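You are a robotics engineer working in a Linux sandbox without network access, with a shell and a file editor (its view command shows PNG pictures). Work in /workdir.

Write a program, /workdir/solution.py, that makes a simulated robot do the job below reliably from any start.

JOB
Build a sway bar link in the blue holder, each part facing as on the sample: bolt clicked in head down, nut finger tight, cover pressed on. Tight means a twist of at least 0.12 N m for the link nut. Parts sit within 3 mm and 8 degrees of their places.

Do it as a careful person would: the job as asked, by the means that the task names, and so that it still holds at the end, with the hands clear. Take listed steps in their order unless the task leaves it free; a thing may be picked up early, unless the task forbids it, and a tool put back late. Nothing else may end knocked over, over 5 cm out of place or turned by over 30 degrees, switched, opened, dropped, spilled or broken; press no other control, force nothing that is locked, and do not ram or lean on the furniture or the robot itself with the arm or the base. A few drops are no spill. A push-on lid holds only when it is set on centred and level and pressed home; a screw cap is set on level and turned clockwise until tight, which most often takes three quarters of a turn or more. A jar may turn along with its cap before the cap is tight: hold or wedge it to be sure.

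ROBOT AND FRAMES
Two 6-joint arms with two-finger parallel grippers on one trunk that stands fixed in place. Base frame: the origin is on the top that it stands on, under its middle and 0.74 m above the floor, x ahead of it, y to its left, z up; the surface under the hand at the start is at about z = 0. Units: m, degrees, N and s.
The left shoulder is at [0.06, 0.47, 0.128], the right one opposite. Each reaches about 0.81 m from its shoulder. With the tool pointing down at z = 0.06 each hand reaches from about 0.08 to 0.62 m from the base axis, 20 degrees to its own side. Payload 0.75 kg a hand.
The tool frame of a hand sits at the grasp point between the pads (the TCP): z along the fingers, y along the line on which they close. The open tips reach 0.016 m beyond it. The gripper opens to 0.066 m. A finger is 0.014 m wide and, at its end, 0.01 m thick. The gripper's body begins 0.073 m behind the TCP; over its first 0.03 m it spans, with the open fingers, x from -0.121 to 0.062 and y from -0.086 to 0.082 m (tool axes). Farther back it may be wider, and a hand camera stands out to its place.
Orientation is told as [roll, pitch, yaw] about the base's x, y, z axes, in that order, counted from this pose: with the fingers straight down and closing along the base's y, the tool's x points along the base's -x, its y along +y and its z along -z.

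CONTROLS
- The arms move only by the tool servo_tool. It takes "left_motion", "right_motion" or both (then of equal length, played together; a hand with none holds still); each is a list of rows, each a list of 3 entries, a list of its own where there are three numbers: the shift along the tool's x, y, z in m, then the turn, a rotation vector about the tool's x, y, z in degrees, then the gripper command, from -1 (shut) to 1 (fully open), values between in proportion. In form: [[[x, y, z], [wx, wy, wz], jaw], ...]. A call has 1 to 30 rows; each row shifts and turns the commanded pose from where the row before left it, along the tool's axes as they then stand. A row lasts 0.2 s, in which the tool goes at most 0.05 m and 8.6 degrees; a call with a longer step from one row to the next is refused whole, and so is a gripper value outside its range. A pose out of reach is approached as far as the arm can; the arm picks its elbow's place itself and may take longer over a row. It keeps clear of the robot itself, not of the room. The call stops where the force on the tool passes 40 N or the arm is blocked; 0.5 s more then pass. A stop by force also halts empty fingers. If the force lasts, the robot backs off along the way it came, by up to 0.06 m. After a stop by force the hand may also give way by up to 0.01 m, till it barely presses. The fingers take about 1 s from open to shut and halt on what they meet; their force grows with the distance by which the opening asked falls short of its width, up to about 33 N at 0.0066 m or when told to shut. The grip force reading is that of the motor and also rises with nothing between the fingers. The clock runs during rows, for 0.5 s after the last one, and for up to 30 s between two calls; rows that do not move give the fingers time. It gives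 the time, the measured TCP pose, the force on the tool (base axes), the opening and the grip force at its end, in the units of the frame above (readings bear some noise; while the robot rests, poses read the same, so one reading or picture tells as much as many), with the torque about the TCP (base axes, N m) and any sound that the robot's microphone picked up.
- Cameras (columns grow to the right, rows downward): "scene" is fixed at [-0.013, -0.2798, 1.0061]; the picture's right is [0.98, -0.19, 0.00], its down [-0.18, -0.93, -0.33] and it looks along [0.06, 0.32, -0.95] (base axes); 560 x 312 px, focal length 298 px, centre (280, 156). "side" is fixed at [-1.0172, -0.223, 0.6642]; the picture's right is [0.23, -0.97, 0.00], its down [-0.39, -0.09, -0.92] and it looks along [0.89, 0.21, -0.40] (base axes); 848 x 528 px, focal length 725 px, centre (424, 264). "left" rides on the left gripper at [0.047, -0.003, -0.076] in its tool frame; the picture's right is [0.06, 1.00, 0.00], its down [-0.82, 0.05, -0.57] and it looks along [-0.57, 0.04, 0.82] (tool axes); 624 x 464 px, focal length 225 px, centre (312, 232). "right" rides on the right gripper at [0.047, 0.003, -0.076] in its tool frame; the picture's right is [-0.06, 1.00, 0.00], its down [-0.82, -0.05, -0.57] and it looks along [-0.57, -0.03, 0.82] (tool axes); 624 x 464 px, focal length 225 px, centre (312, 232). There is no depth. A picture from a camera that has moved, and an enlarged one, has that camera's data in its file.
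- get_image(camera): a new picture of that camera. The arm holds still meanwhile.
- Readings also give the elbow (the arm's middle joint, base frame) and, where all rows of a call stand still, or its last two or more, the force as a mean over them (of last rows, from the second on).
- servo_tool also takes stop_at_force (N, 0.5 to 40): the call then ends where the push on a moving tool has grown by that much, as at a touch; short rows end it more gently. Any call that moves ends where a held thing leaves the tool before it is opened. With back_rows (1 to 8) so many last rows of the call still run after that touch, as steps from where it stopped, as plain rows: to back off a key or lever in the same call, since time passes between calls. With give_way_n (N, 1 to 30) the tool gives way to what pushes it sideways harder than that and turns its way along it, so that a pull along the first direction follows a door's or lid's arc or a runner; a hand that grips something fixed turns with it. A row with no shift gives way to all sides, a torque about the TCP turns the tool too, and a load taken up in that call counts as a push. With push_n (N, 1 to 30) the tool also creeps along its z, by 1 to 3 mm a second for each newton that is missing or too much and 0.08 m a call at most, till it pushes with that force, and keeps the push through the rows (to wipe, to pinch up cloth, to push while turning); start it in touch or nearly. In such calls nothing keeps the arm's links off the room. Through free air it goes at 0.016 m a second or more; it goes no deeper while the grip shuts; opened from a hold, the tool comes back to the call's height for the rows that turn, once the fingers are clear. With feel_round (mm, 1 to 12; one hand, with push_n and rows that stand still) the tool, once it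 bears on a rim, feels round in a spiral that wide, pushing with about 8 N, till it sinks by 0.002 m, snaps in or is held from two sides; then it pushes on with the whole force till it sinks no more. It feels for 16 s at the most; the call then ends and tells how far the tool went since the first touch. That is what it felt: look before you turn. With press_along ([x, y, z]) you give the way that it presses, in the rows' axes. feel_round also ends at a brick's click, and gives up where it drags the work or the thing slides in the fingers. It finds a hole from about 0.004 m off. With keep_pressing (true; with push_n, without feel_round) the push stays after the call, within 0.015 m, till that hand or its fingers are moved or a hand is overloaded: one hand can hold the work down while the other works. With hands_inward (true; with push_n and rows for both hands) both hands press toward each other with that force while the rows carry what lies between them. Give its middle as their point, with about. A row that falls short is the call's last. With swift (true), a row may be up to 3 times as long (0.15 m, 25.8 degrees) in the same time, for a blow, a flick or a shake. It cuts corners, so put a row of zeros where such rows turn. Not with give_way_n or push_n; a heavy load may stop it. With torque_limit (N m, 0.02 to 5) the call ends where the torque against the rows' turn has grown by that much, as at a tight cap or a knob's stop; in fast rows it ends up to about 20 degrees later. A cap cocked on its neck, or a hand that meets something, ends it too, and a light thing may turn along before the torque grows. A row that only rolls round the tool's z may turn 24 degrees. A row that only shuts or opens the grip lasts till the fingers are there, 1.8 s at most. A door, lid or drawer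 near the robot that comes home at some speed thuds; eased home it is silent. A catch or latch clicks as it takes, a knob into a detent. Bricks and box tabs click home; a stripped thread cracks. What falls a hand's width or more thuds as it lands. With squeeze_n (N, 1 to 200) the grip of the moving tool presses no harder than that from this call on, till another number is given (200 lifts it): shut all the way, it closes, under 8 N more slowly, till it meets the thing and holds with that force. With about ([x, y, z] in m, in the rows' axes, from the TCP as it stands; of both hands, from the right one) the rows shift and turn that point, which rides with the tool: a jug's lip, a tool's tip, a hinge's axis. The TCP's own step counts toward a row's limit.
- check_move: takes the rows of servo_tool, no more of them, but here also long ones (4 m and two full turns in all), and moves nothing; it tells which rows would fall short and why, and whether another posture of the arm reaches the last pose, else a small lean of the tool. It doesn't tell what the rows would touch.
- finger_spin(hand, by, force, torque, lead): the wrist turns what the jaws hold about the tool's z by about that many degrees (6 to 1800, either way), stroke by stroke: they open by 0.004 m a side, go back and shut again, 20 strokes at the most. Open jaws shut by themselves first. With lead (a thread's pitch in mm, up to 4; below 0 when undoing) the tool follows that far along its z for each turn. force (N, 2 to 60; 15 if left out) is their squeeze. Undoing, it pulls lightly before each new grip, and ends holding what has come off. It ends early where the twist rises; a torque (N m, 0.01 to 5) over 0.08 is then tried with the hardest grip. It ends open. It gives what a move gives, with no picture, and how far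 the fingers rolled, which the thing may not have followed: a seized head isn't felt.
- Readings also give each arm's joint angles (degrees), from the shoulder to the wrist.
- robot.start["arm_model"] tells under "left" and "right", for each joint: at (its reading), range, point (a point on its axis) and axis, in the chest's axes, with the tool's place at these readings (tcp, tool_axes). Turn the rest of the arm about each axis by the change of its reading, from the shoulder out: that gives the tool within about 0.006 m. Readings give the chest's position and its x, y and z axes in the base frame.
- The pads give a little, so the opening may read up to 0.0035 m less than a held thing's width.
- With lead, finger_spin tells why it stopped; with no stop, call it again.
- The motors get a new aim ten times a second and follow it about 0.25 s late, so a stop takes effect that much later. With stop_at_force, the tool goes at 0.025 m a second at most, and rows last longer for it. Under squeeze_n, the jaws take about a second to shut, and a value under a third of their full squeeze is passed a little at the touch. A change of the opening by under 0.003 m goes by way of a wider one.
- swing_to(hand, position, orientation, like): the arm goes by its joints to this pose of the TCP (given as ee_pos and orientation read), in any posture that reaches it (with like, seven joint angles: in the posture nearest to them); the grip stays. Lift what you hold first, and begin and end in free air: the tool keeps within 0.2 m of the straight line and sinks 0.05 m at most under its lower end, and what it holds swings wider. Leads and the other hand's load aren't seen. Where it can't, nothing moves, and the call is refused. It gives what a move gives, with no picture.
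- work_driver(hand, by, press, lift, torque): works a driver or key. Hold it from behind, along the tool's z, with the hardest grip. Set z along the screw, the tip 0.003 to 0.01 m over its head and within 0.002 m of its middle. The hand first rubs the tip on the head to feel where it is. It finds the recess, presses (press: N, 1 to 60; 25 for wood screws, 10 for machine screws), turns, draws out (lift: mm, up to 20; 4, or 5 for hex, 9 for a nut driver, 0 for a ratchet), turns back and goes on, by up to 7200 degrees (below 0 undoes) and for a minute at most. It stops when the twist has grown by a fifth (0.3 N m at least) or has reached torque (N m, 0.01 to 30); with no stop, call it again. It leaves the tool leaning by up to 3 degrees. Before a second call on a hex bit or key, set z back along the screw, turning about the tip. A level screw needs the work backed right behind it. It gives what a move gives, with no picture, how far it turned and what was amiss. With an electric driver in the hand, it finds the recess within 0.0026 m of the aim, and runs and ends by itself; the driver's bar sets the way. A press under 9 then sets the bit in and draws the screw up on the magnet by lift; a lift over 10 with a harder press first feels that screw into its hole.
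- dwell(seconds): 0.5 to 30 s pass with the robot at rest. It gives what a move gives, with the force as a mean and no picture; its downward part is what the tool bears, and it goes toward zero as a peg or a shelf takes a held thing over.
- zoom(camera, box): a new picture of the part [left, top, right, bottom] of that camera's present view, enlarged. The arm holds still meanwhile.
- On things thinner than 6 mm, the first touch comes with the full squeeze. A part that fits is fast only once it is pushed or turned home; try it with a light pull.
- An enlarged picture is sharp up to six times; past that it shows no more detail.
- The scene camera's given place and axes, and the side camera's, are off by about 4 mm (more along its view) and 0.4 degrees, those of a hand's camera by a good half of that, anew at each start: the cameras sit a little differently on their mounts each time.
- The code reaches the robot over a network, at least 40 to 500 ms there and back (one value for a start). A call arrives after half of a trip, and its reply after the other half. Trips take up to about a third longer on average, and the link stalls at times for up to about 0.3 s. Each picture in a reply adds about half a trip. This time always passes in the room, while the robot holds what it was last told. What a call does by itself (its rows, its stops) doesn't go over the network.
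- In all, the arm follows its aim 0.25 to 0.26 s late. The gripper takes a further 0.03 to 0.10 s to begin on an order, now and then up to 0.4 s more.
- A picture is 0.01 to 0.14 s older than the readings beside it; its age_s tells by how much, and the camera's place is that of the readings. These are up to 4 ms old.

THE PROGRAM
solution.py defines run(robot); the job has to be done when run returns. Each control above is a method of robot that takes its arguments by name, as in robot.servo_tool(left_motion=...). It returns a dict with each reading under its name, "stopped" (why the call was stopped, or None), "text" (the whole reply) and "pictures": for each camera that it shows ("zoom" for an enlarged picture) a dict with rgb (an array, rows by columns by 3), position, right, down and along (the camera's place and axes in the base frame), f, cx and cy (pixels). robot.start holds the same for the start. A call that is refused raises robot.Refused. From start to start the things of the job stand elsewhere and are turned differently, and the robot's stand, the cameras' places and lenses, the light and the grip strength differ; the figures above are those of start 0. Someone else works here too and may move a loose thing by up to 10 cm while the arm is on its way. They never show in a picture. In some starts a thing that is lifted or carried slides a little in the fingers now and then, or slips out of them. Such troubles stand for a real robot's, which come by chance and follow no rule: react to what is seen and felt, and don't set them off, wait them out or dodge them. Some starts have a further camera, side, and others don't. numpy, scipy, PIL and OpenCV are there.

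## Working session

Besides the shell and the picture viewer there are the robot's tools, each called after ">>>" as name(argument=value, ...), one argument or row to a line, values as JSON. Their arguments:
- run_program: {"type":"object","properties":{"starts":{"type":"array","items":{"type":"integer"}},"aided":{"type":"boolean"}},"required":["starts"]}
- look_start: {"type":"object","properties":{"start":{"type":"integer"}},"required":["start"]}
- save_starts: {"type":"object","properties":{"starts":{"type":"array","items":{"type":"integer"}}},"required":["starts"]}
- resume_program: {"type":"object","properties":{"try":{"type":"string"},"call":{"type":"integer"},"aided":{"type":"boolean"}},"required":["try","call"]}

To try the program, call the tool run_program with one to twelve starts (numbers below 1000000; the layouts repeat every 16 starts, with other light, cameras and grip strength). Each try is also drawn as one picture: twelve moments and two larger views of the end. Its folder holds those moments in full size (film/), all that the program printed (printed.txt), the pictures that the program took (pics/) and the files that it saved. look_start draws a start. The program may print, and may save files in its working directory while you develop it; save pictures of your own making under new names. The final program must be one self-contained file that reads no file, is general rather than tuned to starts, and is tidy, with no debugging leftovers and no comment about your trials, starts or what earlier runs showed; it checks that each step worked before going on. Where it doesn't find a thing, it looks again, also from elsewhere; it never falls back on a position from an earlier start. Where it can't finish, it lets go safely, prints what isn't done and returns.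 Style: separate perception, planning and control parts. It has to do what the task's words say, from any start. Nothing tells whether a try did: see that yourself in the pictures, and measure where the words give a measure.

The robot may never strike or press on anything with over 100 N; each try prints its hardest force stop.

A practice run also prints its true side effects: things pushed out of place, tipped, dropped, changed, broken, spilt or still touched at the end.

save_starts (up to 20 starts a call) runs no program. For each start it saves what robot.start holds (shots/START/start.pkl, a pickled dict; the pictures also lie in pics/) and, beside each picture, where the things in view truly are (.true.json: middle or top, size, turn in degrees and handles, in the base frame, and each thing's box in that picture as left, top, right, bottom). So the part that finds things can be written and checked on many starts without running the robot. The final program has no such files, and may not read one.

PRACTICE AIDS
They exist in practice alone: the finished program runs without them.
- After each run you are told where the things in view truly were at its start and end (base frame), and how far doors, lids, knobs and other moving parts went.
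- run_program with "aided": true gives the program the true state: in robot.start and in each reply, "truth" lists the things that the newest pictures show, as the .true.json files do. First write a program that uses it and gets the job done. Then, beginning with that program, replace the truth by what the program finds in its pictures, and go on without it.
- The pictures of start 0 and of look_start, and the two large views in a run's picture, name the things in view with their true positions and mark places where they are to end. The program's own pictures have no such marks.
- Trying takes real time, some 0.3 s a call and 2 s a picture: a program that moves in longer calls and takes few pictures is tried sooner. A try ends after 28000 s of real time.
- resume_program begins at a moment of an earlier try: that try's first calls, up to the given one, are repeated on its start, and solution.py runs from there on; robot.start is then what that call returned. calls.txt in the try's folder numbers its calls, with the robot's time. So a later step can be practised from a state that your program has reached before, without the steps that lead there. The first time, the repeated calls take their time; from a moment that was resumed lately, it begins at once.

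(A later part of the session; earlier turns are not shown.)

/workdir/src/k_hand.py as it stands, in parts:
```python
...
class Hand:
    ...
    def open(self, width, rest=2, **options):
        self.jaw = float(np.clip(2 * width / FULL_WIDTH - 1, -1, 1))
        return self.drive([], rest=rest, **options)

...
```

```bash
cd /workdir/src; cat h_space.py i_scene.py k_hand.py; cat ../dev/x3.py ../dev/g10.py ../dev/g11.py
```

```text
# ======================================================================
# Planning: free space, and routes through it
# ======================================================================

class Block:
    """A box, or with two half sizes (radius, half length) a cylinder, that is kept clear of by a berth."""

    def __init__(self, pose, half, berth=0.0, name=""):
        self.pose, self.half, self.berth, self.name = pose, np.array(half, float), berth, name
        self.reach = norm(self.half) + berth

    def distance(self, points):
        q = np.abs((points - self.pose.p) @ self.pose.R)
        if len(self.half) == 2:
            q = np.stack([np.hypot(q[..., 0], q[..., 1]), q[..., 2]], -1)
        q = q - self.half
        return np.linalg.norm(np.maximum(q, 0), axis=-1) + np.minimum(q.max(-1), 0) - self.berth


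def column(at, radius, low, high, berth=0.0, name=""):
    return Block(Pose(None, (at[0], at[1], (low + high) / 2)), (radius, (high - low) / 2), berth, name)


ROBOT_BLOCKS = [column((0, 0), 0.021, 0, 0.8, 4 * MM, "pole"), column((0, 0), 0.05, 0, 0.05, 2 * MM, "pole foot"),
                column((0, 0), 0.042, 0, 0.105, 2 * MM, "pole mount")]
for shoulder in SHOULDER.values():
    ROBOT_BLOCKS += [column(shoulder, 0.062, 0, 0.16, 4 * MM, "turret"),
                     column(shoulder, 0.105, 0, 0.02, 0, "arm foot"),
                     Block(Pose(None, (shoulder[0] - 0.13, shoulder[1], 0.035)), (0.07, 0.05, 0.035), 4 * MM, "arm box")]
OUTSKIRTS = [Block(Pose(None, (x, y, 0.13)), (0.1, 0.25, 0.14), name="outskirts")
             for x, y in ((0.56, -0.2), (0.56, 0.2), (0.51, -0.67), (-0.36, -0.2), (-0.36, 0.2))]
TABLE = Block(Pose(None, (0, 0, -0.5)), (2, 2, 0.5), name="table")


def finger_balls():
    """Balls (x, y, z, radius) that fill a shut gripper's finger on the +y side."""
    balls = []
    for h in (1, 3, 6, 10, 15, 21, 28, 36, 46, 58, 72):
        inner, outer = 0.07 * h, min(2.2 + 0.42 * h, 31)
        r = (outer - inner) / 2
        low, high = max(-3.2 - 0.4 * h, -29) + r, min(8 + 0.3 * h, 29) - r
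        balls += [(x, inner + r, 16.7 - h, r) for x in np.linspace(low, high, 3)]
    return np.array(balls) * MM


FINGER_BALLS = finger_balls()
BODY_BALLS = np.array([(x, y, -86, 17) for x in (-8, 8) for y in range(-70, 71, 20)]
                      + [(51, 0, -82, 13), (34, 0, -90, 12), (-96, 0, -102, 26), (-78, 0, -115, 26), (-45, 0, -122, 22)]
                      + [(0, 0, z, 30) for z in (-125, -160, -200)]) * MM


def gripper_balls(width):
    finger = FINGER_BALLS + [0, width / 2, 0, 0]
    return np.vstack([finger, finger * [1, -1, 1, 1], BODY_BALLS])


def arm_balls(side, q, wrist):
    elbow, share = elbow_at(side, q), np.linspace(0, 1, 8)[:, None]
    links = np.vstack([wrist + share * (elbow - wrist), elbow + 0.6 * share[1::2] * (SHOULDER[side] - elbow)])
    return np.c_[links, np.full(len(links), 0.036)]


class Space:
    """The room that one arm has, with the balls that its hand and what it holds fill."""

    def __init__(self, side, blocks, balls):
        self.side, self.blocks, self.balls = side, blocks, balls

    def gaps(self, tools, joints=None):
        """For each tool pose the least distance to a block."""
        balls = np.array([np.c_[tool(self.balls[:, :3]), self.balls[:, 3]] for tool in tools])
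        if joints is not None:
            arms = [arm_balls(self.side, q, tool.p - HAND_LENGTH * tool.axis) for q, tool in zip(joints, tools)]
            balls = np.concatenate([balls, arms], 1)
        centres, radii = balls[..., :3], balls[..., 3]
        least = np.full(len(tools), 0.05)
        for block in self.blocks:
            near = np.linalg.norm(centres - block.pose.p, axis=-1) < block.reach + radii + 0.05
            if near.any():
                np.minimum.at(least, near.nonzero()[0], block.distance(centres[near]) - radii[near])
        return least

    def gap(self, tools):
        """The least distance along some tool poses; below zero where the arm cannot take one of them."""
        joints = [self.reach(tool) for tool in tools]
        return -1.0 if any(q is None for q in joints) else float(self.gaps(tools, joints).min())

    def reach(self, tool):
        q = joints_for(self.side, tool)
        usable = q is not None and (q > SAFE_LOW).all() and (q < SAFE_HIGH).all()
        return q if usable else None

    def passable(self, a, b, wanted):
        steps = int(stride(a, b) / (8 * MM)) + 2
        joints = np.linspace(a, b, steps)
        return all((self.gaps([tool_at(self.side, q) for q in part], part) >= wanted(part)).all()
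                   for part in (joints[::5], joints))

    def route(self, start, goal, berth=20 * MM):
        """Joint waypoints from start to goal that keep the berth, but for as near as the two ends lie."""
        ends = np.array([start, goal])
        end_gaps = self.gaps([tool_at(self.side, q) for q in ends], ends)

        def wanted(joints):
            away = np.array([stride(joints, end) for end in ends])
            return np.minimum(berth, (end_gaps[:, None] - 1.5 * MM + 0.1 * away).min(0))

        def free(a, b):
            return self.passable(a, b, wanted)

        if free(start, goal):
            return [start, goal]
        path = self.grow_trees(start, goal, free)
        return path and shortened(path, free)

    def grow_trees(self, start, goal, free):
        chance = np.random.default_rng(0)
        trees = [[[start]], [[goal]]]
        for turn in range(500):
            mine, other = trees[turn % 2], trees[1 - turn % 2]
            aim = self.sample(chance, start, goal, min(1.0, 0.3 + turn / 80))
            if aim is None:
                continue
            branch = min(mine, key=lambda path: stride(path[-1], aim))
            share = min(1.0, chance.choice([0.04, 0.1, 0.3]) / max(stride(branch[-1], aim), 1e-9))
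            aim = branch[-1] + share * (aim - branch[-1])
            if free(branch[-1], aim):
                mine.append(branch + [aim])
                for far in sorted(other, key=lambda path: stride(path[-1], aim))[:2]:
                    if free(aim, far[-1]):
                        path = mine[-1] + far[::-1]
                        return path[::-1] if turn % 2 else path
        return None

    def sample(self, chance, start, goal, width):
        """A posture with the tool over the work area, somewhere about the way from start to goal."""
        tool = tool_at(self.side, start + chance.uniform(-0.1, 1.1) * (goal - start))
        point = np.clip(tool.p + width * chance.normal(size=3) * [0.12, 0.12, 0.05] + 0.05 * UP,
                        (-0.15, -0.45, 0.06), (0.36, 0.45, 0.33))
        upright = turn_onto(tool.axis, unit(tool.axis - chance.uniform(0, 2) * UP)) @ tool.R
        return self.reach(Pose(rot_z(width * chance.normal() * 60 * DEG) @ upright, point))


SAFE_LOW = np.maximum(JOINT_LOW + 7 * DEG, np.array([-180, -180, 24, -100, 15, -180]) * DEG)
SAFE_HIGH = JOINT_HIGH - np.array([7, 5, 5, 75, 5, 7]) * DEG
LEVERS = np.array([0.45, 0.45, 0.35, 0.2, 0.2, 0.12])


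def stride(a, b):
    """About how far (m) the hand's parts move between two postures."""
    return np.linalg.norm((a - b) * LEVERS, axis=-1)


def shortened(path, free):
    for _ in range(2):
        dense = [path[0]] + [a + share * (b - a) for a, b in zip(path, path[1:]) for share in (0.33, 0.67, 1)]
        path, k = [dense[0]], 0
        while k < len(dense) - 1:
            k = next((j for j in range(len(dense) - 1, k + 1, -1) if free(dense[k], dense[j])), k + 1)
            path.append(dense[k])
        path.reverse()
    return path


# ======================================================================
# Perception: what is known of the things on the table
# ======================================================================

BOLT_SEAT = 0.023
BOLT_TOP = BOLT_SEAT + 2 * BOLT.half


class Part:
    def __init__(self, kind, pose, doubt, peg=None):
        self.kind, self.pose, self.doubt, self.peg = kind, pose, doubt, peg
        self.examined = False

    def blocks(self):
        if self.kind is BOLT:
            return [Block(self.pose, (5 * MM, BOLT.half), self.doubt, "bolt"),
                    Block(self.pose * Pose(None, (0, 0, 3.2 * MM - BOLT.half)), (9.3 * MM, 3.2 * MM), self.doubt, "head")]
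        return [Block(self.pose, (self.kind.radius, self.kind.half), self.doubt, self.kind.name)]


class Scene:
    """The fixtures, the parts that wait, the parts that are mounted, and whatever else is in the way."""

    def __init__(self, calibration):
        self.calibration = calibration
        self.fixtures, self.emptied = set(), set()
        self.sample, self.clutter = None, []
        self.table = np.zeros(PLAN.shape[:2], bool)
        self.parts, self.stack = [], []

    def fixture(self, name):
        return self.calibration.landmark(name)

    def waiting(self, kind):
        return [part for part in self.parts if part.kind is kind]

    def lacks(self, kind):
        return len(self.waiting(kind)) + sum(part.kind is kind for part in self.stack) < kind.count

    def floor(self, point):
        """The height of the table or plate under a point."""
        for name in self.fixtures:
            if (np.abs(self.fixture(name).inv(point)[:2]) < FIXTURES[name].high[:2]).all():
                return 8 * MM if name == "holder" else 9 * MM
        return 0.0

    def on_table(self, point, margin=0.0):
        cell = np.round((point[:2] - PLAN[0, 0]) / CELL).astype(int)
        low, high = cell - int(margin / CELL), cell + int(margin / CELL) + 1
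        return (low >= 0).all() and (high <= self.table.shape).all() and self.table[low[0]:high[0], low[1]:high[1]].all()

    def fixed_blocks(self):
        blocks = ROBOT_BLOCKS + OUTSKIRTS + [Block(pose, half, 2 * MM, "clutter") for pose, half in self.clutter]
        if self.sample is not None:
            blocks += [column(self.sample, 0.058, 0, 0.022, 0, "sample"), column(self.sample, 0.018, 0, 0.19, 6 * MM, "sample")]
        for name in self.fixtures:
            pose, half = self.fixture(name), FIXTURES[name].high[:2]
            blocks.append(Block(pose, np.r_[half, self.floor(pose.p)], 0, name))
            blocks += [column(pose(np.array([x, y, 0]) * MM), r * MM, 0, top * MM, 0, "peg") for x, y, r, top in STUDS[name]]
        return blocks

    def blocks(self, but=()):
        return [TABLE] + self.fixed_blocks() + [b for part in self.parts + self.stack if part not in but for b in part.blocks()]

    def masks(self, view):
        """The view's colours, with the robot's own fixed parts blanked out."""
        view.blind |= silhouette(view, POLE, Pose())
        for shoulder in SHOULDER.values():
            view.blind |= silhouette(view, ARM_FOOT, Pose(None, flat(shoulder)))
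        return colour_masks(view)

    def note_fixtures(self, view):
        masks = self.masks(view)
        fits = find_boards(view, masks) if not self.fixtures >= {"bolt board", "nut board"} else {}
        if "holder" not in self.fixtures:
            fits["holder"] = find_holder(view, masks)
        for name, fit in fits.items():
            if fit and fit.score > 0.33 and name not in self.fixtures:
                self.calibration.place_landmark(name, fit.pose)
                if self.calibration.learn_landmark(view, name, fit):
                    self.fixtures.add(name)

    def note_surroundings(self, view):
        masks = self.masks(view)
        seen = cv2.findNonZero((self.table | find_table(view, masks)).astype(np.uint8))
        if seen is not None:
            self.table = cv2.fillConvexPoly(np.zeros(self.table.shape, np.uint8), cv2.convexHull(seen), 1) > 0
        sample = find_sample(view, masks, [self.fixture(name) for name in self.fixtures - {"holder"}])
        if sample is not None:
            self.sample = sample
        for pose, half in find_clutter(view, masks, self.table):
            known = [box for box in self.clutter if norm(box[0].p - pose.p) < 0.03]
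            if self.floor(pose.p) == 0 and all(norm(half) > 0.9 * norm(box[1]) for box in known):
                self.clutter = [box for box in self.clutter if not any(box is k for k in known)] + [(pose, half)]

    def expect_pegged_parts(self):
        self.parts = [part for part in self.parts if part.peg is None]
        for name in self.fixtures:
            self.parts += [Part(kind, self.fixture(name) * place, 1.5 * MM, (name, k))
                           for k, (kind, place) in enumerate(PEGGED[name]) if (name, k) not in self.emptied]

    def forget(self, part):
        self.parts.remove(part)
        self.emptied.add(part.peg)

    def note_parts(self, view, kinds=KINDS):
        """Bring the list of waiting parts up to date with a view."""
        masks = self.masks(view)
        background = masks["table"] | masks["wood"] | masks["blue"]
        taken = np.zeros_like(view.blind) if self.sample is None else silhouette(view, SAMPLE, Pose(None, self.sample))
        for part in self.stack:
            taken |= silhouette(view, part.kind.shape, part.pose)
        taken = cv2.dilate(taken.astype(np.uint8), disc(3)) > 0
        for kind in kinds:
            plain = kind in (BUSHING, COVER, SPACER)
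            for part in self.waiting(kind) if plain else []:
                outline = silhouette(view, kind.shape, part.pose)
                if outline.any() and view.shows(part.pose.p, 8) and background[outline].mean() > 0.8:
                    self.forget(part)
            if plain or self.lacks(kind):
                self.note_kind(view, masks[kind.colour] & ~taken, kind)

    def note_kind(self, view, mask, kind):
        solid, found = [block for block in self.fixed_blocks() if block.name not in FIXTURES], []
        for pixel, way in blobs(view, mask, kind):
            point = view.at_height(pixel, 0.02)
            misses = [(norm(view.pixels(part.pose.p) - pixel) * view.pixel_size(part.pose.p), part) for part in self.parts]
            if not self.on_table(point) or any(miss < (5 if part.kind is kind else 10) * MM for miss, part in misses):
                continue
            poses = resting_poses(view, kind, pixel, self.floor, way)
            if max(colour_match(view, mask, kind.shape, pose) for pose in poses[:2]) < 0.25:
                continue
            fit = best_fit(view, kind, poses, height=2 * MM)
            match = colour_match(view, mask, kind.shape, fit.pose)
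            self.seen.append((kind.name, fit.pose.p, round(fit.score, 2), round(match, 2)))
            if fit.score > 0.33 and match > 0.4 and min(block.distance(fit.pose.p) for block in solid) > 0:
                found.append((fit.score + match, fit.pose))
        for _, pose in sorted(found, key=lambda x: -x[0])[:kind.count]:
            twin = [part for part in self.waiting(kind) if norm(part.pose.p - pose.p) < 0.8 * kind.width]
            if not any(norm(part.pose.p - pose.p) < 4 * MM for part in twin):
                for part in twin:
                    self.forget(part)
                self.parts.append(Part(kind, pose, 3 * MM))

    seen = []


# ======================================================================
# Control: one arm
# ======================================================================

FULL_WIDTH = 0.066


class Hand:
    """Moves one arm by true poses, allowing for the lag that friction leaves in its joints."""

    LAG_FORWARD = np.array([0.2, 0.2, 0.1, 0.4, 0.75, 0.4]) * DEG
    LAG_BACKWARD = np.array([-0.2, -2.0, -1.3, -0.4, -0.3, -0.4]) * DEG
    RUN_UP = np.array([0.5, 0.6, 0.6, 0.9, 0.9, 1.5]) * DEG

    def __init__(self, robot, side, calibration):
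        self.robot, self.side, self.calibration = robot, side, calibration
        self.jaw = 1.0
        self.note(robot.start)
        self.aim = self.q + (self.LAG_FORWARD + self.LAG_BACKWARD) / 2
        self.lag = np.zeros(6)

    def note(self, reply):
        self.reply = reply
        self.q = joints_for(self.side, told_pose(reply, self.side))
        self.width = float(reply[self.side + "_width"])
        self.force = np.array(reply[self.side + "_force"], float)
        return reply

    @property
    def pose(self):
        return self.calibration.tool(self.side, self.q)

    @property
    def true_joints(self):
        return self.q + self.calibration.slip(self.side, self.q)

    def read_joints(self, pose):
        return self.calibration.read_joints(self.side, joints_for(self.side, pose))

    def usual_lag(self, way):
        return np.where(way > 0, self.LAG_FORWARD, self.LAG_BACKWARD)

    def send(self, rows, **options):
        return self.note(self.robot.servo_tool(**{self.side + "_motion": rows}, **options))

    def drive(self, aims, step=0.04, rest=0, **options):
        """Take the commanded joints through the aims; returns why the move was stopped, if it was."""
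        joints = [self.aim]
        for aim in aims:
            last = joints[-1]
            move = tool_at(self.side, aim).minus(tool_at(self.side, last))
            count = max(stride(last, aim) / step, norm(move[:3]) / step, norm(move[3:]) / (7 * DEG),
                        np.abs(aim - last).max() / (7 * DEG))
            joints += list(np.linspace(last, aim, int(count) + 2)[1:])
        joints += [joints[-1]] * rest
        while len(joints) > 1:
            poses = [tool_at(self.side, q) for q in joints[:31]]
            moves = [a.inv * b for a, b in zip(poses, poses[1:])]
            reply = self.send([[m.p.tolist(), (rotvec(m.R) / DEG).tolist(), self.jaw] for m in moves], **options)
            if reply["stopped"]:
                self.aim = self.q
                return reply["stopped"]
            joints = joints[len(moves):]
            self.aim = joints[0]
        return None

    def anchor(self):
        """In free air, set the commanded pose to a known one."""
        pose = tool_at(self.side, self.aim)
        angles = Rotation.from_matrix(pose.R @ DOWN).as_euler("xyz", degrees=True)
        self.note(self.robot.swing_to(hand=self.side, position=pose.p.tolist(), orientation=angles.tolist(),
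                                      like=[float(a) for a in self.reply[self.side + "_joint angles"]]))

    def follow(self, path, **options):
        """Go along true joint waypoints, without care for the last millimetres."""
        joints = [self.calibration.read_joints(self.side, q) for q in path]
        middle = (self.LAG_FORWARD + self.LAG_BACKWARD) / 2
        aims = [q + middle for q in joints[1:]]
        aims[-1] = joints[-1] + self.usual_lag(joints[-1] - joints[-2])
        return self.drive(aims, **options)

    def open(self, width, rest=2, **options):
        self.jaw = float(np.clip(2 * width / FULL_WIDTH - 1, -1, 1))
        return self.drive([], rest=rest, **options)

    def line(self, start, goal):
        count = int(norm(goal.p - start.p) / (10 * MM)) + 2
        return [self.read_joints(start.toward(goal, share)) for share in np.linspace(0, 1, count)]

    def slide(self, goal, step=0.015, **options):
        """Go straight to a pose, with each joint's lag as its way of turning calls for."""
        joints = self.line(self.pose, goal)
        way = joints[-1] - joints[0]
        lag = np.where(np.abs(way) > 0.15 * DEG, self.usual_lag(way), self.aim - self.q)
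        return self.drive([self.q + lag] + [q + lag for q in joints[1:]], step, **options)

    def settle(self, goal, way=-UP, point=(0, 0, 0), within=0.6 * MM, tries=4):
        """Bring a point of the tool to its place in the goal, set to go on along way. Returns the miss."""
        target = self.read_joints(goal)
        onward = self.read_joints(goal.moved(10 * MM * way)) - target
        signs = np.where(onward > -0.05 * DEG, 1, -1)
        self.lag = self.usual_lag(signs)
        back = target - 0.6 * onward - signs * self.RUN_UP * (np.abs(onward) < 0.5 * DEG) + self.usual_lag(-signs)
        for _ in range(tries):
            self.drive([back, back], 0.02)
            self.drive([target + self.lag], 0.004, rest=1)
            miss = self.pose(point) - goal(point)
            self.trace.append((miss, target - self.q, self.lag))
            if norm(miss - way * (miss @ way)) < within and abs(miss @ way) < 2.5 * within:
                break
            self.lag = self.lag + 0.8 * (target - self.q)
        return miss
WORK=np.array([(x,y,z) for x in (-0.15,0.40) for y in (-0.42,0.42) for z in (0,0.05)])
def main(robot):
    cal=Calibration(robot.start);hands={s:Hand(robot,s,cal) for s in SIDES};eyes=Eyes(robot,cal,hands)
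    for s,h in hands.items():
        p=h.pose;sg=1 if s=='left' else -1
        h.drive([h.read_joints(Pose(p.R,(p.p[0],p.p[1],max(p.p[2],0.27))))]);
        q=h.read_joints(Pose(grip_axes(0),(0.27,0.47*sg,0.27 if sg>0 else 0.3)));h.drive([q]);h.anchor()
        note(s,h.aim/DEG,h.q/DEG,h.reply['text'])
    v=eyes.mosaic('scene',WORK,0.75*MM)
    cv2.imwrite('mosaic.png',v.rgb[:,:,::-1]);pickle.dump(dict(f=v.f,cx=v.centre[0],cy=v.centre[1],position=v.told.p,right=v.told.R[:,0],down=v.told.R[:,1],along=v.told.R[:,2]),open('mosaic.pkl','wb'))
    print(list(robot.start['pictures']),robot.n)
from vl import *
def blind_fingers(v,cal,w):
    sh=fingers(w);m=np.zeros(v.blind.shape,np.uint8);T=cal.tool(v.source,v.q)
    for so in sh.solids:
        P=np.array([a+(b-a)*t for a,b in so.lines[:4] for t in (0.25,1)])
        cv2.fillConvexPoly(m,cv2.convexHull(v.pixels(T(P)).astype(np.int32)),1)
    v.blind=cv2.dilate(m,np.ones((5,5)))>0
HP={0:(0.07,-0.05),7:(0.07,-0.05),13:(0.12,-0.05)}
SH={'holder':HOLDER,'bolt board':BOLT_BOARD,'nut board':NUT_BOARD}
for s in (0,7,13):
    st=start(s);cal=Calibration(st);R=f'004_start{s}'
    v=cal.adopt(View(st['pictures']['left'],'left'));T=cal.tool('left',v.q)
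    f=locate(v,fingertips(st['left_width']),T,spread(8*MM,0.01*DEG),8*MM);print(s,'fingers',round(f.score,2),cal.learn_mount(v,f),cal.belief['left','mount'][:3]*1000)
    lm=tboards(s);lm['holder']=Pose(None,HP[s]+(0,))
    for k,p in lm.items():
        cal.place_landmark(k,p)
        if k!='holder': cal.belief.assume(k,[1*MM,1*MM,0.5*DEG],cal.belief[k])
        else: cal.belief.assume(k,[5*MM,5*MM,2*DEG],cal.belief[k])
    ims=[]
    for n in range(86,115,2):
        v=cal.adopt(view(R,n));blind_fingers(v,cal,0.066);o=''
        for k in ('bolt board','nut board','holder'):
            p=cal.landmark(k);sh=SH[k]
            if v.shows(p(np.array([(x*sh.high[0],y*sh.high[1],0.008) for x in (-1,0,1) for y in (-1,0,1)]))).sum()<6: continue
            d=cal.doubt(v,k);f=locate(v,sh,p,spread(30*MM,5*DEG),2.5*d+2*MM)
            if f.score<0.35: o+=' %s BAD %.2f|'%(k[:4],f.score);continue
            ok=cal.learn_landmark(v,k,f);m,su=cal.belief.last
            o+=' %s d%.1f s%.2f m%.1f %s|'%(k[:4],d*1000,f.score,m,' '.join('%.1f'%x for x in np.r_[su[:3]*1000,su[3:]/DEG]))
        print(n,o)
        if n in (86,100): 
            im=draw(v,[(SH[k],cal.landmark(k)) for k in SH],crop=False);im[cv2.resize(v.blind.astype(np.uint8),None,fx=2,fy=2)>0,2]=120;ims.append(im)
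    b=cal.belief;print(b['left','offset']/DEG,b['left','sag']/DEG,b['left','mount'][3:]/DEG,b['holder']*[1000,1000,1/DEG]);print(np.sqrt(np.diag(b.cover))[:8]/DEG)
mont(ims,'../tmp/a.png',2,800)
from vl import *
fs=sorted(glob.glob('../runs/0*/mosaic.png'));ims=[]
if len(sys.argv)>1: fs=[f for f in fs if any(a in f for a in sys.argv[1:])]
for f in fs:
    run=f.split('/')[2];s=int(run.split('start')[1]);v=mosaic(run);t0=time.time()
    cal=Calibration(start(0));sc=Scene(cal);find_boards.votes=[];sc.seen=[]
    sc.note_fixtures(v);sc.note_surroundings(v);sc.expect_pegged_parts();sc.note_parts(v);tb=tboards(s)
    print(s,[(k[0],k in tb and (round(norm(sc.fixture(k).p-tb[k].p)*1000),round(wrap(sc.fixture(k).yaw-tb[k].yaw)/DEG))) for k in sc.fixtures],*find_boards.votes,'sample',sc.sample,len(sc.clutter),'%.1fs'%(time.time()-t0))
    def ok(n,p): return any(n in t['name'] and norm(t['centre']-p)<0.02 for t in truth(s))
    print('   ',' '.join('%s%s %.2f/%.2f'%('' if ok(n,p) else 'X',n[:2],a,b) for n,p,a,b in sc.seen),'|',[(k.name[:2],len(sc.waiting(k))) for k in KINDS if len(sc.waiting(k))!=k.count],[p.kind.name for p in sc.parts if not ok(p.kind.name,p.pose.p)])
```

View /workdir/start0/pics/000_side.png

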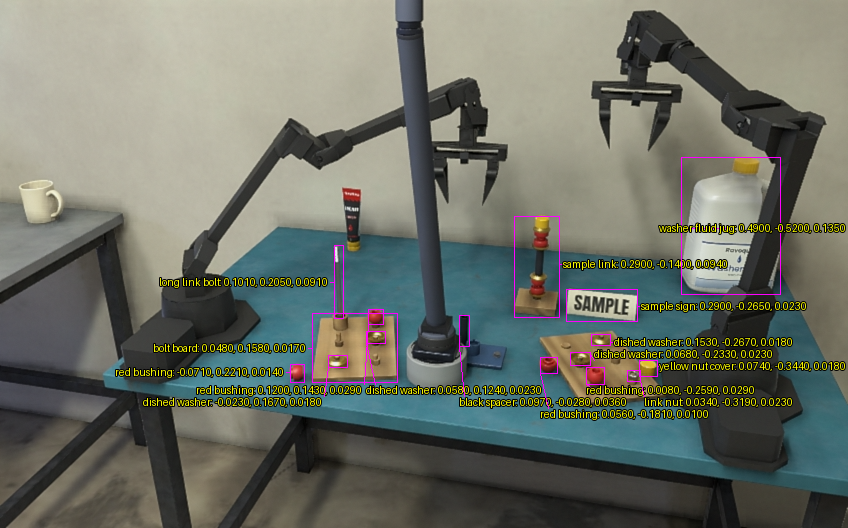

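```bash
cd /workdir; ls runs; ls runs/006_start19; ls runs/004_start13 | head -30; cat dev/x2.py; python3 -c "
import json,glob
for s in range(16):
    T={}
    for f in glob.glob(f'/workdir/shots/{s}/pics/*.true.json'):
        for t in json.load(open(f))['things']: T[(t['name'],tuple(t['centre']))]=t
    print(s,' | '.join('%s %s y%s t%s'%(t['name'].split()[-1],[round(x*1000) for x in t['centre']],t.get('yaw'),t.get('tilt')) for t in T.values() if any(k in t['name'] for k in ('bushing','spacer','cover','nut','long','sample link'))))
"
```

```text
002_start0
003_start0
004_start0
004_start13
004_start7
005_start0
005_start7
006_start16
006_start17
006_start18
006_start19
006_start20
006_start21
006_start22
006_start23
006_start24
006_start25
006_start26
006_start27
calls.txt
film
film.png
im_0007.png
im_0008.png
im_0009.png
im_0010.png
im_0011.png
im_0012.png
im_0013.png
im_0014.png
im_0015.png
log.pkl
mosaic.pkl
mosaic.png
notes.txt
pics
printed.txt
solution.py
calls.txt
film
film.png
im_0086.png
im_0088.png
im_0090.png
im_0092.png
im_0094.png
im_0096.png
im_0098.png
im_0100.png
im_0102.png
im_0104.png
im_0106.png
im_0108.png
im_0110.png
im_0112.png
im_0114.png
log.pkl
pics
printed.txt
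solution.py
def proj(p,X):
    d=np.array(X)-p['position']
    return p['cx']+p['f']*d@p['right']/(d@p['along']), p['cy']+p['f']*d@p['down']/(d@p['along'])
def look(robot,h,X,k=3.0,tag=None):
    robot.tag=tag
    p=robot.get_image(camera=h)['pictures'][h]
    u,v=proj(p,X);w=312/k;hh=232/k
    u=min(max(u,w),624-w);v=min(max(v,hh),464-hh)
    robot.zoom(camera=h,box=[int(u-w),int(v-hh),int(u+w),int(v+hh)])
def main(robot):
    st=robot.start['truth']
    a=A(robot,'left');b=A(robot,'right')
    def visit(a,X,yaw,tag,dz=0.035,k=3,pitch=0,back=0.0):
        X=np.array(X);R=Rz(np.radians(yaw))@Ry(np.radians(pitch))@R0
        P=X+[0,0,dz]+back*R[:,0]
        a.go([a.p[0],a.p[1],0.21]);a.go([P[0],P[1],0.21],R);a.go(P,R,hold=2);look(robot,a.h,X,k,tag)
    if abs(st[0]['centre'][0]-0.058)<0.002:
        a.go([0.25,0.1,0.22],[0,0,-30])
        visit(a,[0.101,0.205,0.173],-80,'tip',k=4)
        a.go([0.12,0.15,0.21]);
        visit(a,[0.12,0.143,0.029],-30,'bush180',dz=0.05,k=4)
        visit(a,[0.058,0.124,0.023],-70,'wash0',dz=0.04,k=4)
        visit(a,[-0.023,0.167,0.018],-100,'wash180',dz=0.04,k=4)
        visit(a,[-0.071,0.221,0.014],-120,'bush90',dz=0.04,k=4)
        a.go([a.p[0],a.p[1],0.22]);a.go([0.1,0.22,0.23],[0,0,-60]);a.go([0.25,0.22,0.23])
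        visit(b,[0.034,-0.319,0.023],90,'nut',dz=0.04,k=4)
        visit(b,[0.074,-0.344,0.018],90,'cover',dz=0.04,k=4)
        visit(b,[0.056,-0.181,0.01],90,'bush0',dz=0.04,k=4)
        b.go([0.08,-0.2,0.21]);b.go([0.13,-0.15,0.21],[0,0,0])
        visit(b,[0.097,-0.028,0.063],0,'spacer',dz=0.03,k=3)
        look(robot,'right',[0.078,-0.05,0.025],5,'holder')
        look(robot,'right',[0.078,-0.05,0.025],2,'holder')
    else:
        # sample from the side, fingers
        b.go([0.25,-0.3,0.25],[0,0,0])
        a.go([0.25,0.15,0.25],[0,0,-90])
        for z in (0.17,0.12,0.07):
            R=Rz(np.radians(-90))@Ry(np.radians(-50))@R0
            X=np.array([0.29,-0.14,z]);a.go(X+[0,0.06,0.0],R,hold=2);look(robot,'left',X+[0,0,-0.005],4,'sample')
        a.go([0.25,0.1,0.25],[0,0,-90])
        for j in (1,0.5,0,-0.5,-0.7,-1):
            a.go(a.p,j=j,hold=6);robot.tag=('jaw',j);robot.get_image(camera='left');robot.zoom(camera='left',box=[208,120,416,275])
        a.go([0.25,0.0,0.14],[0,0,0],j=-0.5)
        b.go([0.25,-0.25,0.3]);
        r=robot.get_image(camera='side');p=r['pictures']['side'];u,v=proj(p,a.p+[0,0,0.04])
        robot.zoom(camera='side',box=[int(u-70),int(v-44),int(u+70),int(v+44)])
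        a.go([0.25,0.06,0.14],[0,0,-90],j=-0.5);u,v=proj(p,a.p+[0,0,0.04])
        robot.zoom(camera='side',box=[int(u-100),int(v-64),int(u+100),int(v+64)])
0 bushing [-71, 221, 14] y-158.0 t90 | bushing [8, -259, 29] y-66.0 t180 | spacer [97, -28, 36] y175.0 t0 | bushing [56, -181, 10] y121.0 t0 | bushing [120, 143, 29] y-73.0 t180 | bolt [101, 205, 91] y-73.0 t0 | nut [34, -319, 23] y-66.0 t0 | cover [74, -344, 18] y-62.0 t0 | link [290, -140, 94] y-90.0 t0
1 bushing [-13, -219, 10] y-97.0 t0 | bushing [151, 164, 29] y92.0 t180 | spacer [151, -88, 28] y28.0 t0 | bushing [8, 307, 10] y73.0 t0 | bushing [112, -183, 29] y97.0 t180 | bolt [121, -248, 91] y97.0 t0 | nut [148, 229, 23] y92.0 t0 | cover [222, 51, 9] y139.0 t0 | board [84, 196, 13] y92.0 t0
2 bushing [158, 321, 13] y-36.0 t67 | bushing [25, -160, 29] y-89.0 t180 | spacer [201, 361, 28] y-152.0 t0 | bushing [252, 42, 10] y127.0 t0 | bushing [285, 198, 29] y-91.0 t180 | bolt [286, 263, 91] y-91.0 t0 | nut [27, -225, 23] y-89.0 t0 | cover [149, 29, 17] y-130.0 t0 | link [340, -40, 94] y-90.0 t0
3 bushing [153, -316, 10] y-149.0 t0 | bushing [251, 193, 29] y97.0 t180 | spacer [-3, -195, 28] y-174.0 t0 | bushing [297, 276, 10] y24.0 t0 | bushing [134, -137, 29] y77.0 t180 | bolt [120, -200, 91] y77.0 t0 | nut [244, 257, 23] y97.0 t0 | cover [31, 301, 9] y-62.0 t0 | board [183, 220, 13] y97.0 t0
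4 bushing [-32, -180, 10] y134.0 t0 | bushing [154, 136, 29] y95.0 t180 | spacer [272, -338, 28] y-66.0 t0 | bushing [98, 289, 10] y-42.0 t180 | bushing [116, -196, 29] y80.0 t180 | bolt [105, -260, 91] y80.0 t0 | nut [148, 200, 23] y95.0 t0 | cover [104, -34, 17] y93.0 t0 | board [86, 165, 13] y95.0 t0
5 bushing [140, 189, 23] y-177.0 t28 | bushing [82, -226, 29] y-126.0 t180 | spacer [200, -63, 8] y179.0 t90 | bushing [211, -313, 19] y-92.0 t0 | bushing [219, 92, 29] y-105.0 t180 | bolt [237, 154, 91] y-105.0 t0 | nut [44, -278, 23] y-126.0 t0 | cover [246, -66, 9] y59.0 t0 | link [340, -140, 94] y-90.0 t0
6 bushing [92, 324, 19] y157.0 t0 | bushing [100, -74, 29] y-95.0 t180 | spacer [133, 20, 36] y-49.0 t0 | bushing [39, -249, 10] y-164.0 t0 | bushing [214, 271, 29] y-72.0 t180 | bolt [194, 333, 91] y-72.0 t0 | nut [94, -139, 23] y-95.0 t0 | cover [-22, -108, 9] y-88.0 t0 | link [340, -40, 94] y-90.0 t0 | board [161, -115, 13] y-95.0 t0
7 bushing [87, 220, 13] y-145.0 t67 | bushing [46, -245, 29] y-108.0 t180 | spacer [215, -86, 28] y139.0 t0 | bushing [91, -87, 18] y58.0 t0 | bushing [253, 150, 29] y-70.0 t180 | bolt [231, 211, 91] y-70.0 t0 | nut [26, -307, 23] y-108.0 t0 | cover [115, -155, 9] y145.0 t0 | link [290, -140, 94] y-90.0 t0
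8 bushing [216, -16, 10] y173.0 t0 | bushing [47, -157, 29] y-81.0 t180 | spacer [282, 77, 28] y33.0 t0 | bushing [159, 124, 10] y114.0 t0 | bushing [112, 202, 29] y-96.0 t180 | bolt [119, 266, 91] y-96.0 t0 | nut [57, -221, 23] y-81.0 t0 | cover [289, -134, 9] y140.0 t0
9 bushing [273, 50, 10] y171.0 t0 | bushing [32, -170, 29] y-109.0 t180 | spacer [219, -94, 28] y-145.0 t0 | bushing [98, 46, 10] y55.0 t180 | bushing [181, 177, 29] y-60.0 t180 | bolt [149, 233, 91] y-60.0 t0 | nut [10, -231, 23] y-109.0 t0 | cover [254, -148, 9] y23.0 t0 | link [340, -140, 94] y-90.0 t0
10 bushing [325, 345, 10] y83.0 t180 | bushing [105, -140, 29] y-95.0 t180 | spacer [194, 39, 28] y16.0 t0 | bushing [137, 27, 18] y167.0 t0 | bushing [264, 199, 29] y-114.0 t180 | bolt [291, 259, 91] y-114.0 t0 | nut [100, -205, 23] y-95.0 t0 | cover [211, -12, 9] y-140.0 t0 | link [340, -40, 94] y-90.0 t0
11 bushing [199, 47, 10] y-39.0 t0 | bushing [95, -213, 29] y-87.0 t180 | spacer [122, 62, 28] y163.0 t0 | bushing [221, -84, 10] y170.0 t0 | bushing [158, 148, 29] y-79.0 t180 | bolt [146, 211, 91] y-79.0 t0 | nut [98, -278, 23] y-87.0 t0 | cover [14, -312, 9] y-126.0 t0 | link [340, -140, 94] y-90.0 t0 | board [161, -245, 13] y-87.0 t0
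12 bushing [258, 123, 10] y-98.0 t0 | bushing [77, -154, 29] y-76.0 t180 | spacer [56, 61, 8] y74.0 t90 | bushing [189, -185, 23] y-99.0 t25 | bushing [135, 197, 29] y-70.0 t180 | bolt [113, 258, 91] y-70.0 t0 | nut [93, -218, 23] y-76.0 t0 | cover [329, 107, 9] y10.0 t0 | link [340, -40, 94] y-90.0 t0 | board [149, -173, 13] y-76.0 t0
13 bushing [256, 5, 10] y-126.0 t0 | bushing [72, -188, 29] y-95.0 t180 | spacer [140, -95, 36] y139.0 t0 | bushing [92, -344, 10] y-20.0 t0 | bushing [298, 128, 29] y-92.0 t180 | bolt [300, 193, 91] y-92.0 t0 | nut [67, -253, 23] y-95.0 t0 | cover [203, 28, 9] y169.0 t0 | link [340, -140, 94] y-90.0 t0
14 bushing [72, 319, 10] y166.0 t0 | bushing [18, -165, 29] y-101.0 t180 | spacer [140, -15, 36] y151.0 t0 | bushing [114, -71, 10] y-174.0 t0 | bushing [317, 227, 29] y-51.0 t180 | bolt [277, 278, 91] y-51.0 t0 | nut [5, -229, 23] y-101.0 t0 | cover [222, -174, 9] y76.0 t0 | link [340, -90, 94] y-90.0 t0 | board [74, -212, 13] y-101.0 t0
15 bushing [0, 246, 10] y46.0 t0 | bushing [-19, -99, 29] y-91.0 t180 | spacer [50, 343, 8] y85.0 t90 | bushing [264, -66, 10] y-160.0 t0 | bushing [248, 250, 29] y-94.0 t180 | bolt [253, 315, 91] y-94.0 t0 | nut [-20, -164, 23] y-91.0 t0 | cover [-20, -270, 9] y90.0 t0 | link [340, -40, 94] y-90.0 t0 | board [46, -134, 13] y-91.0 t0
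```

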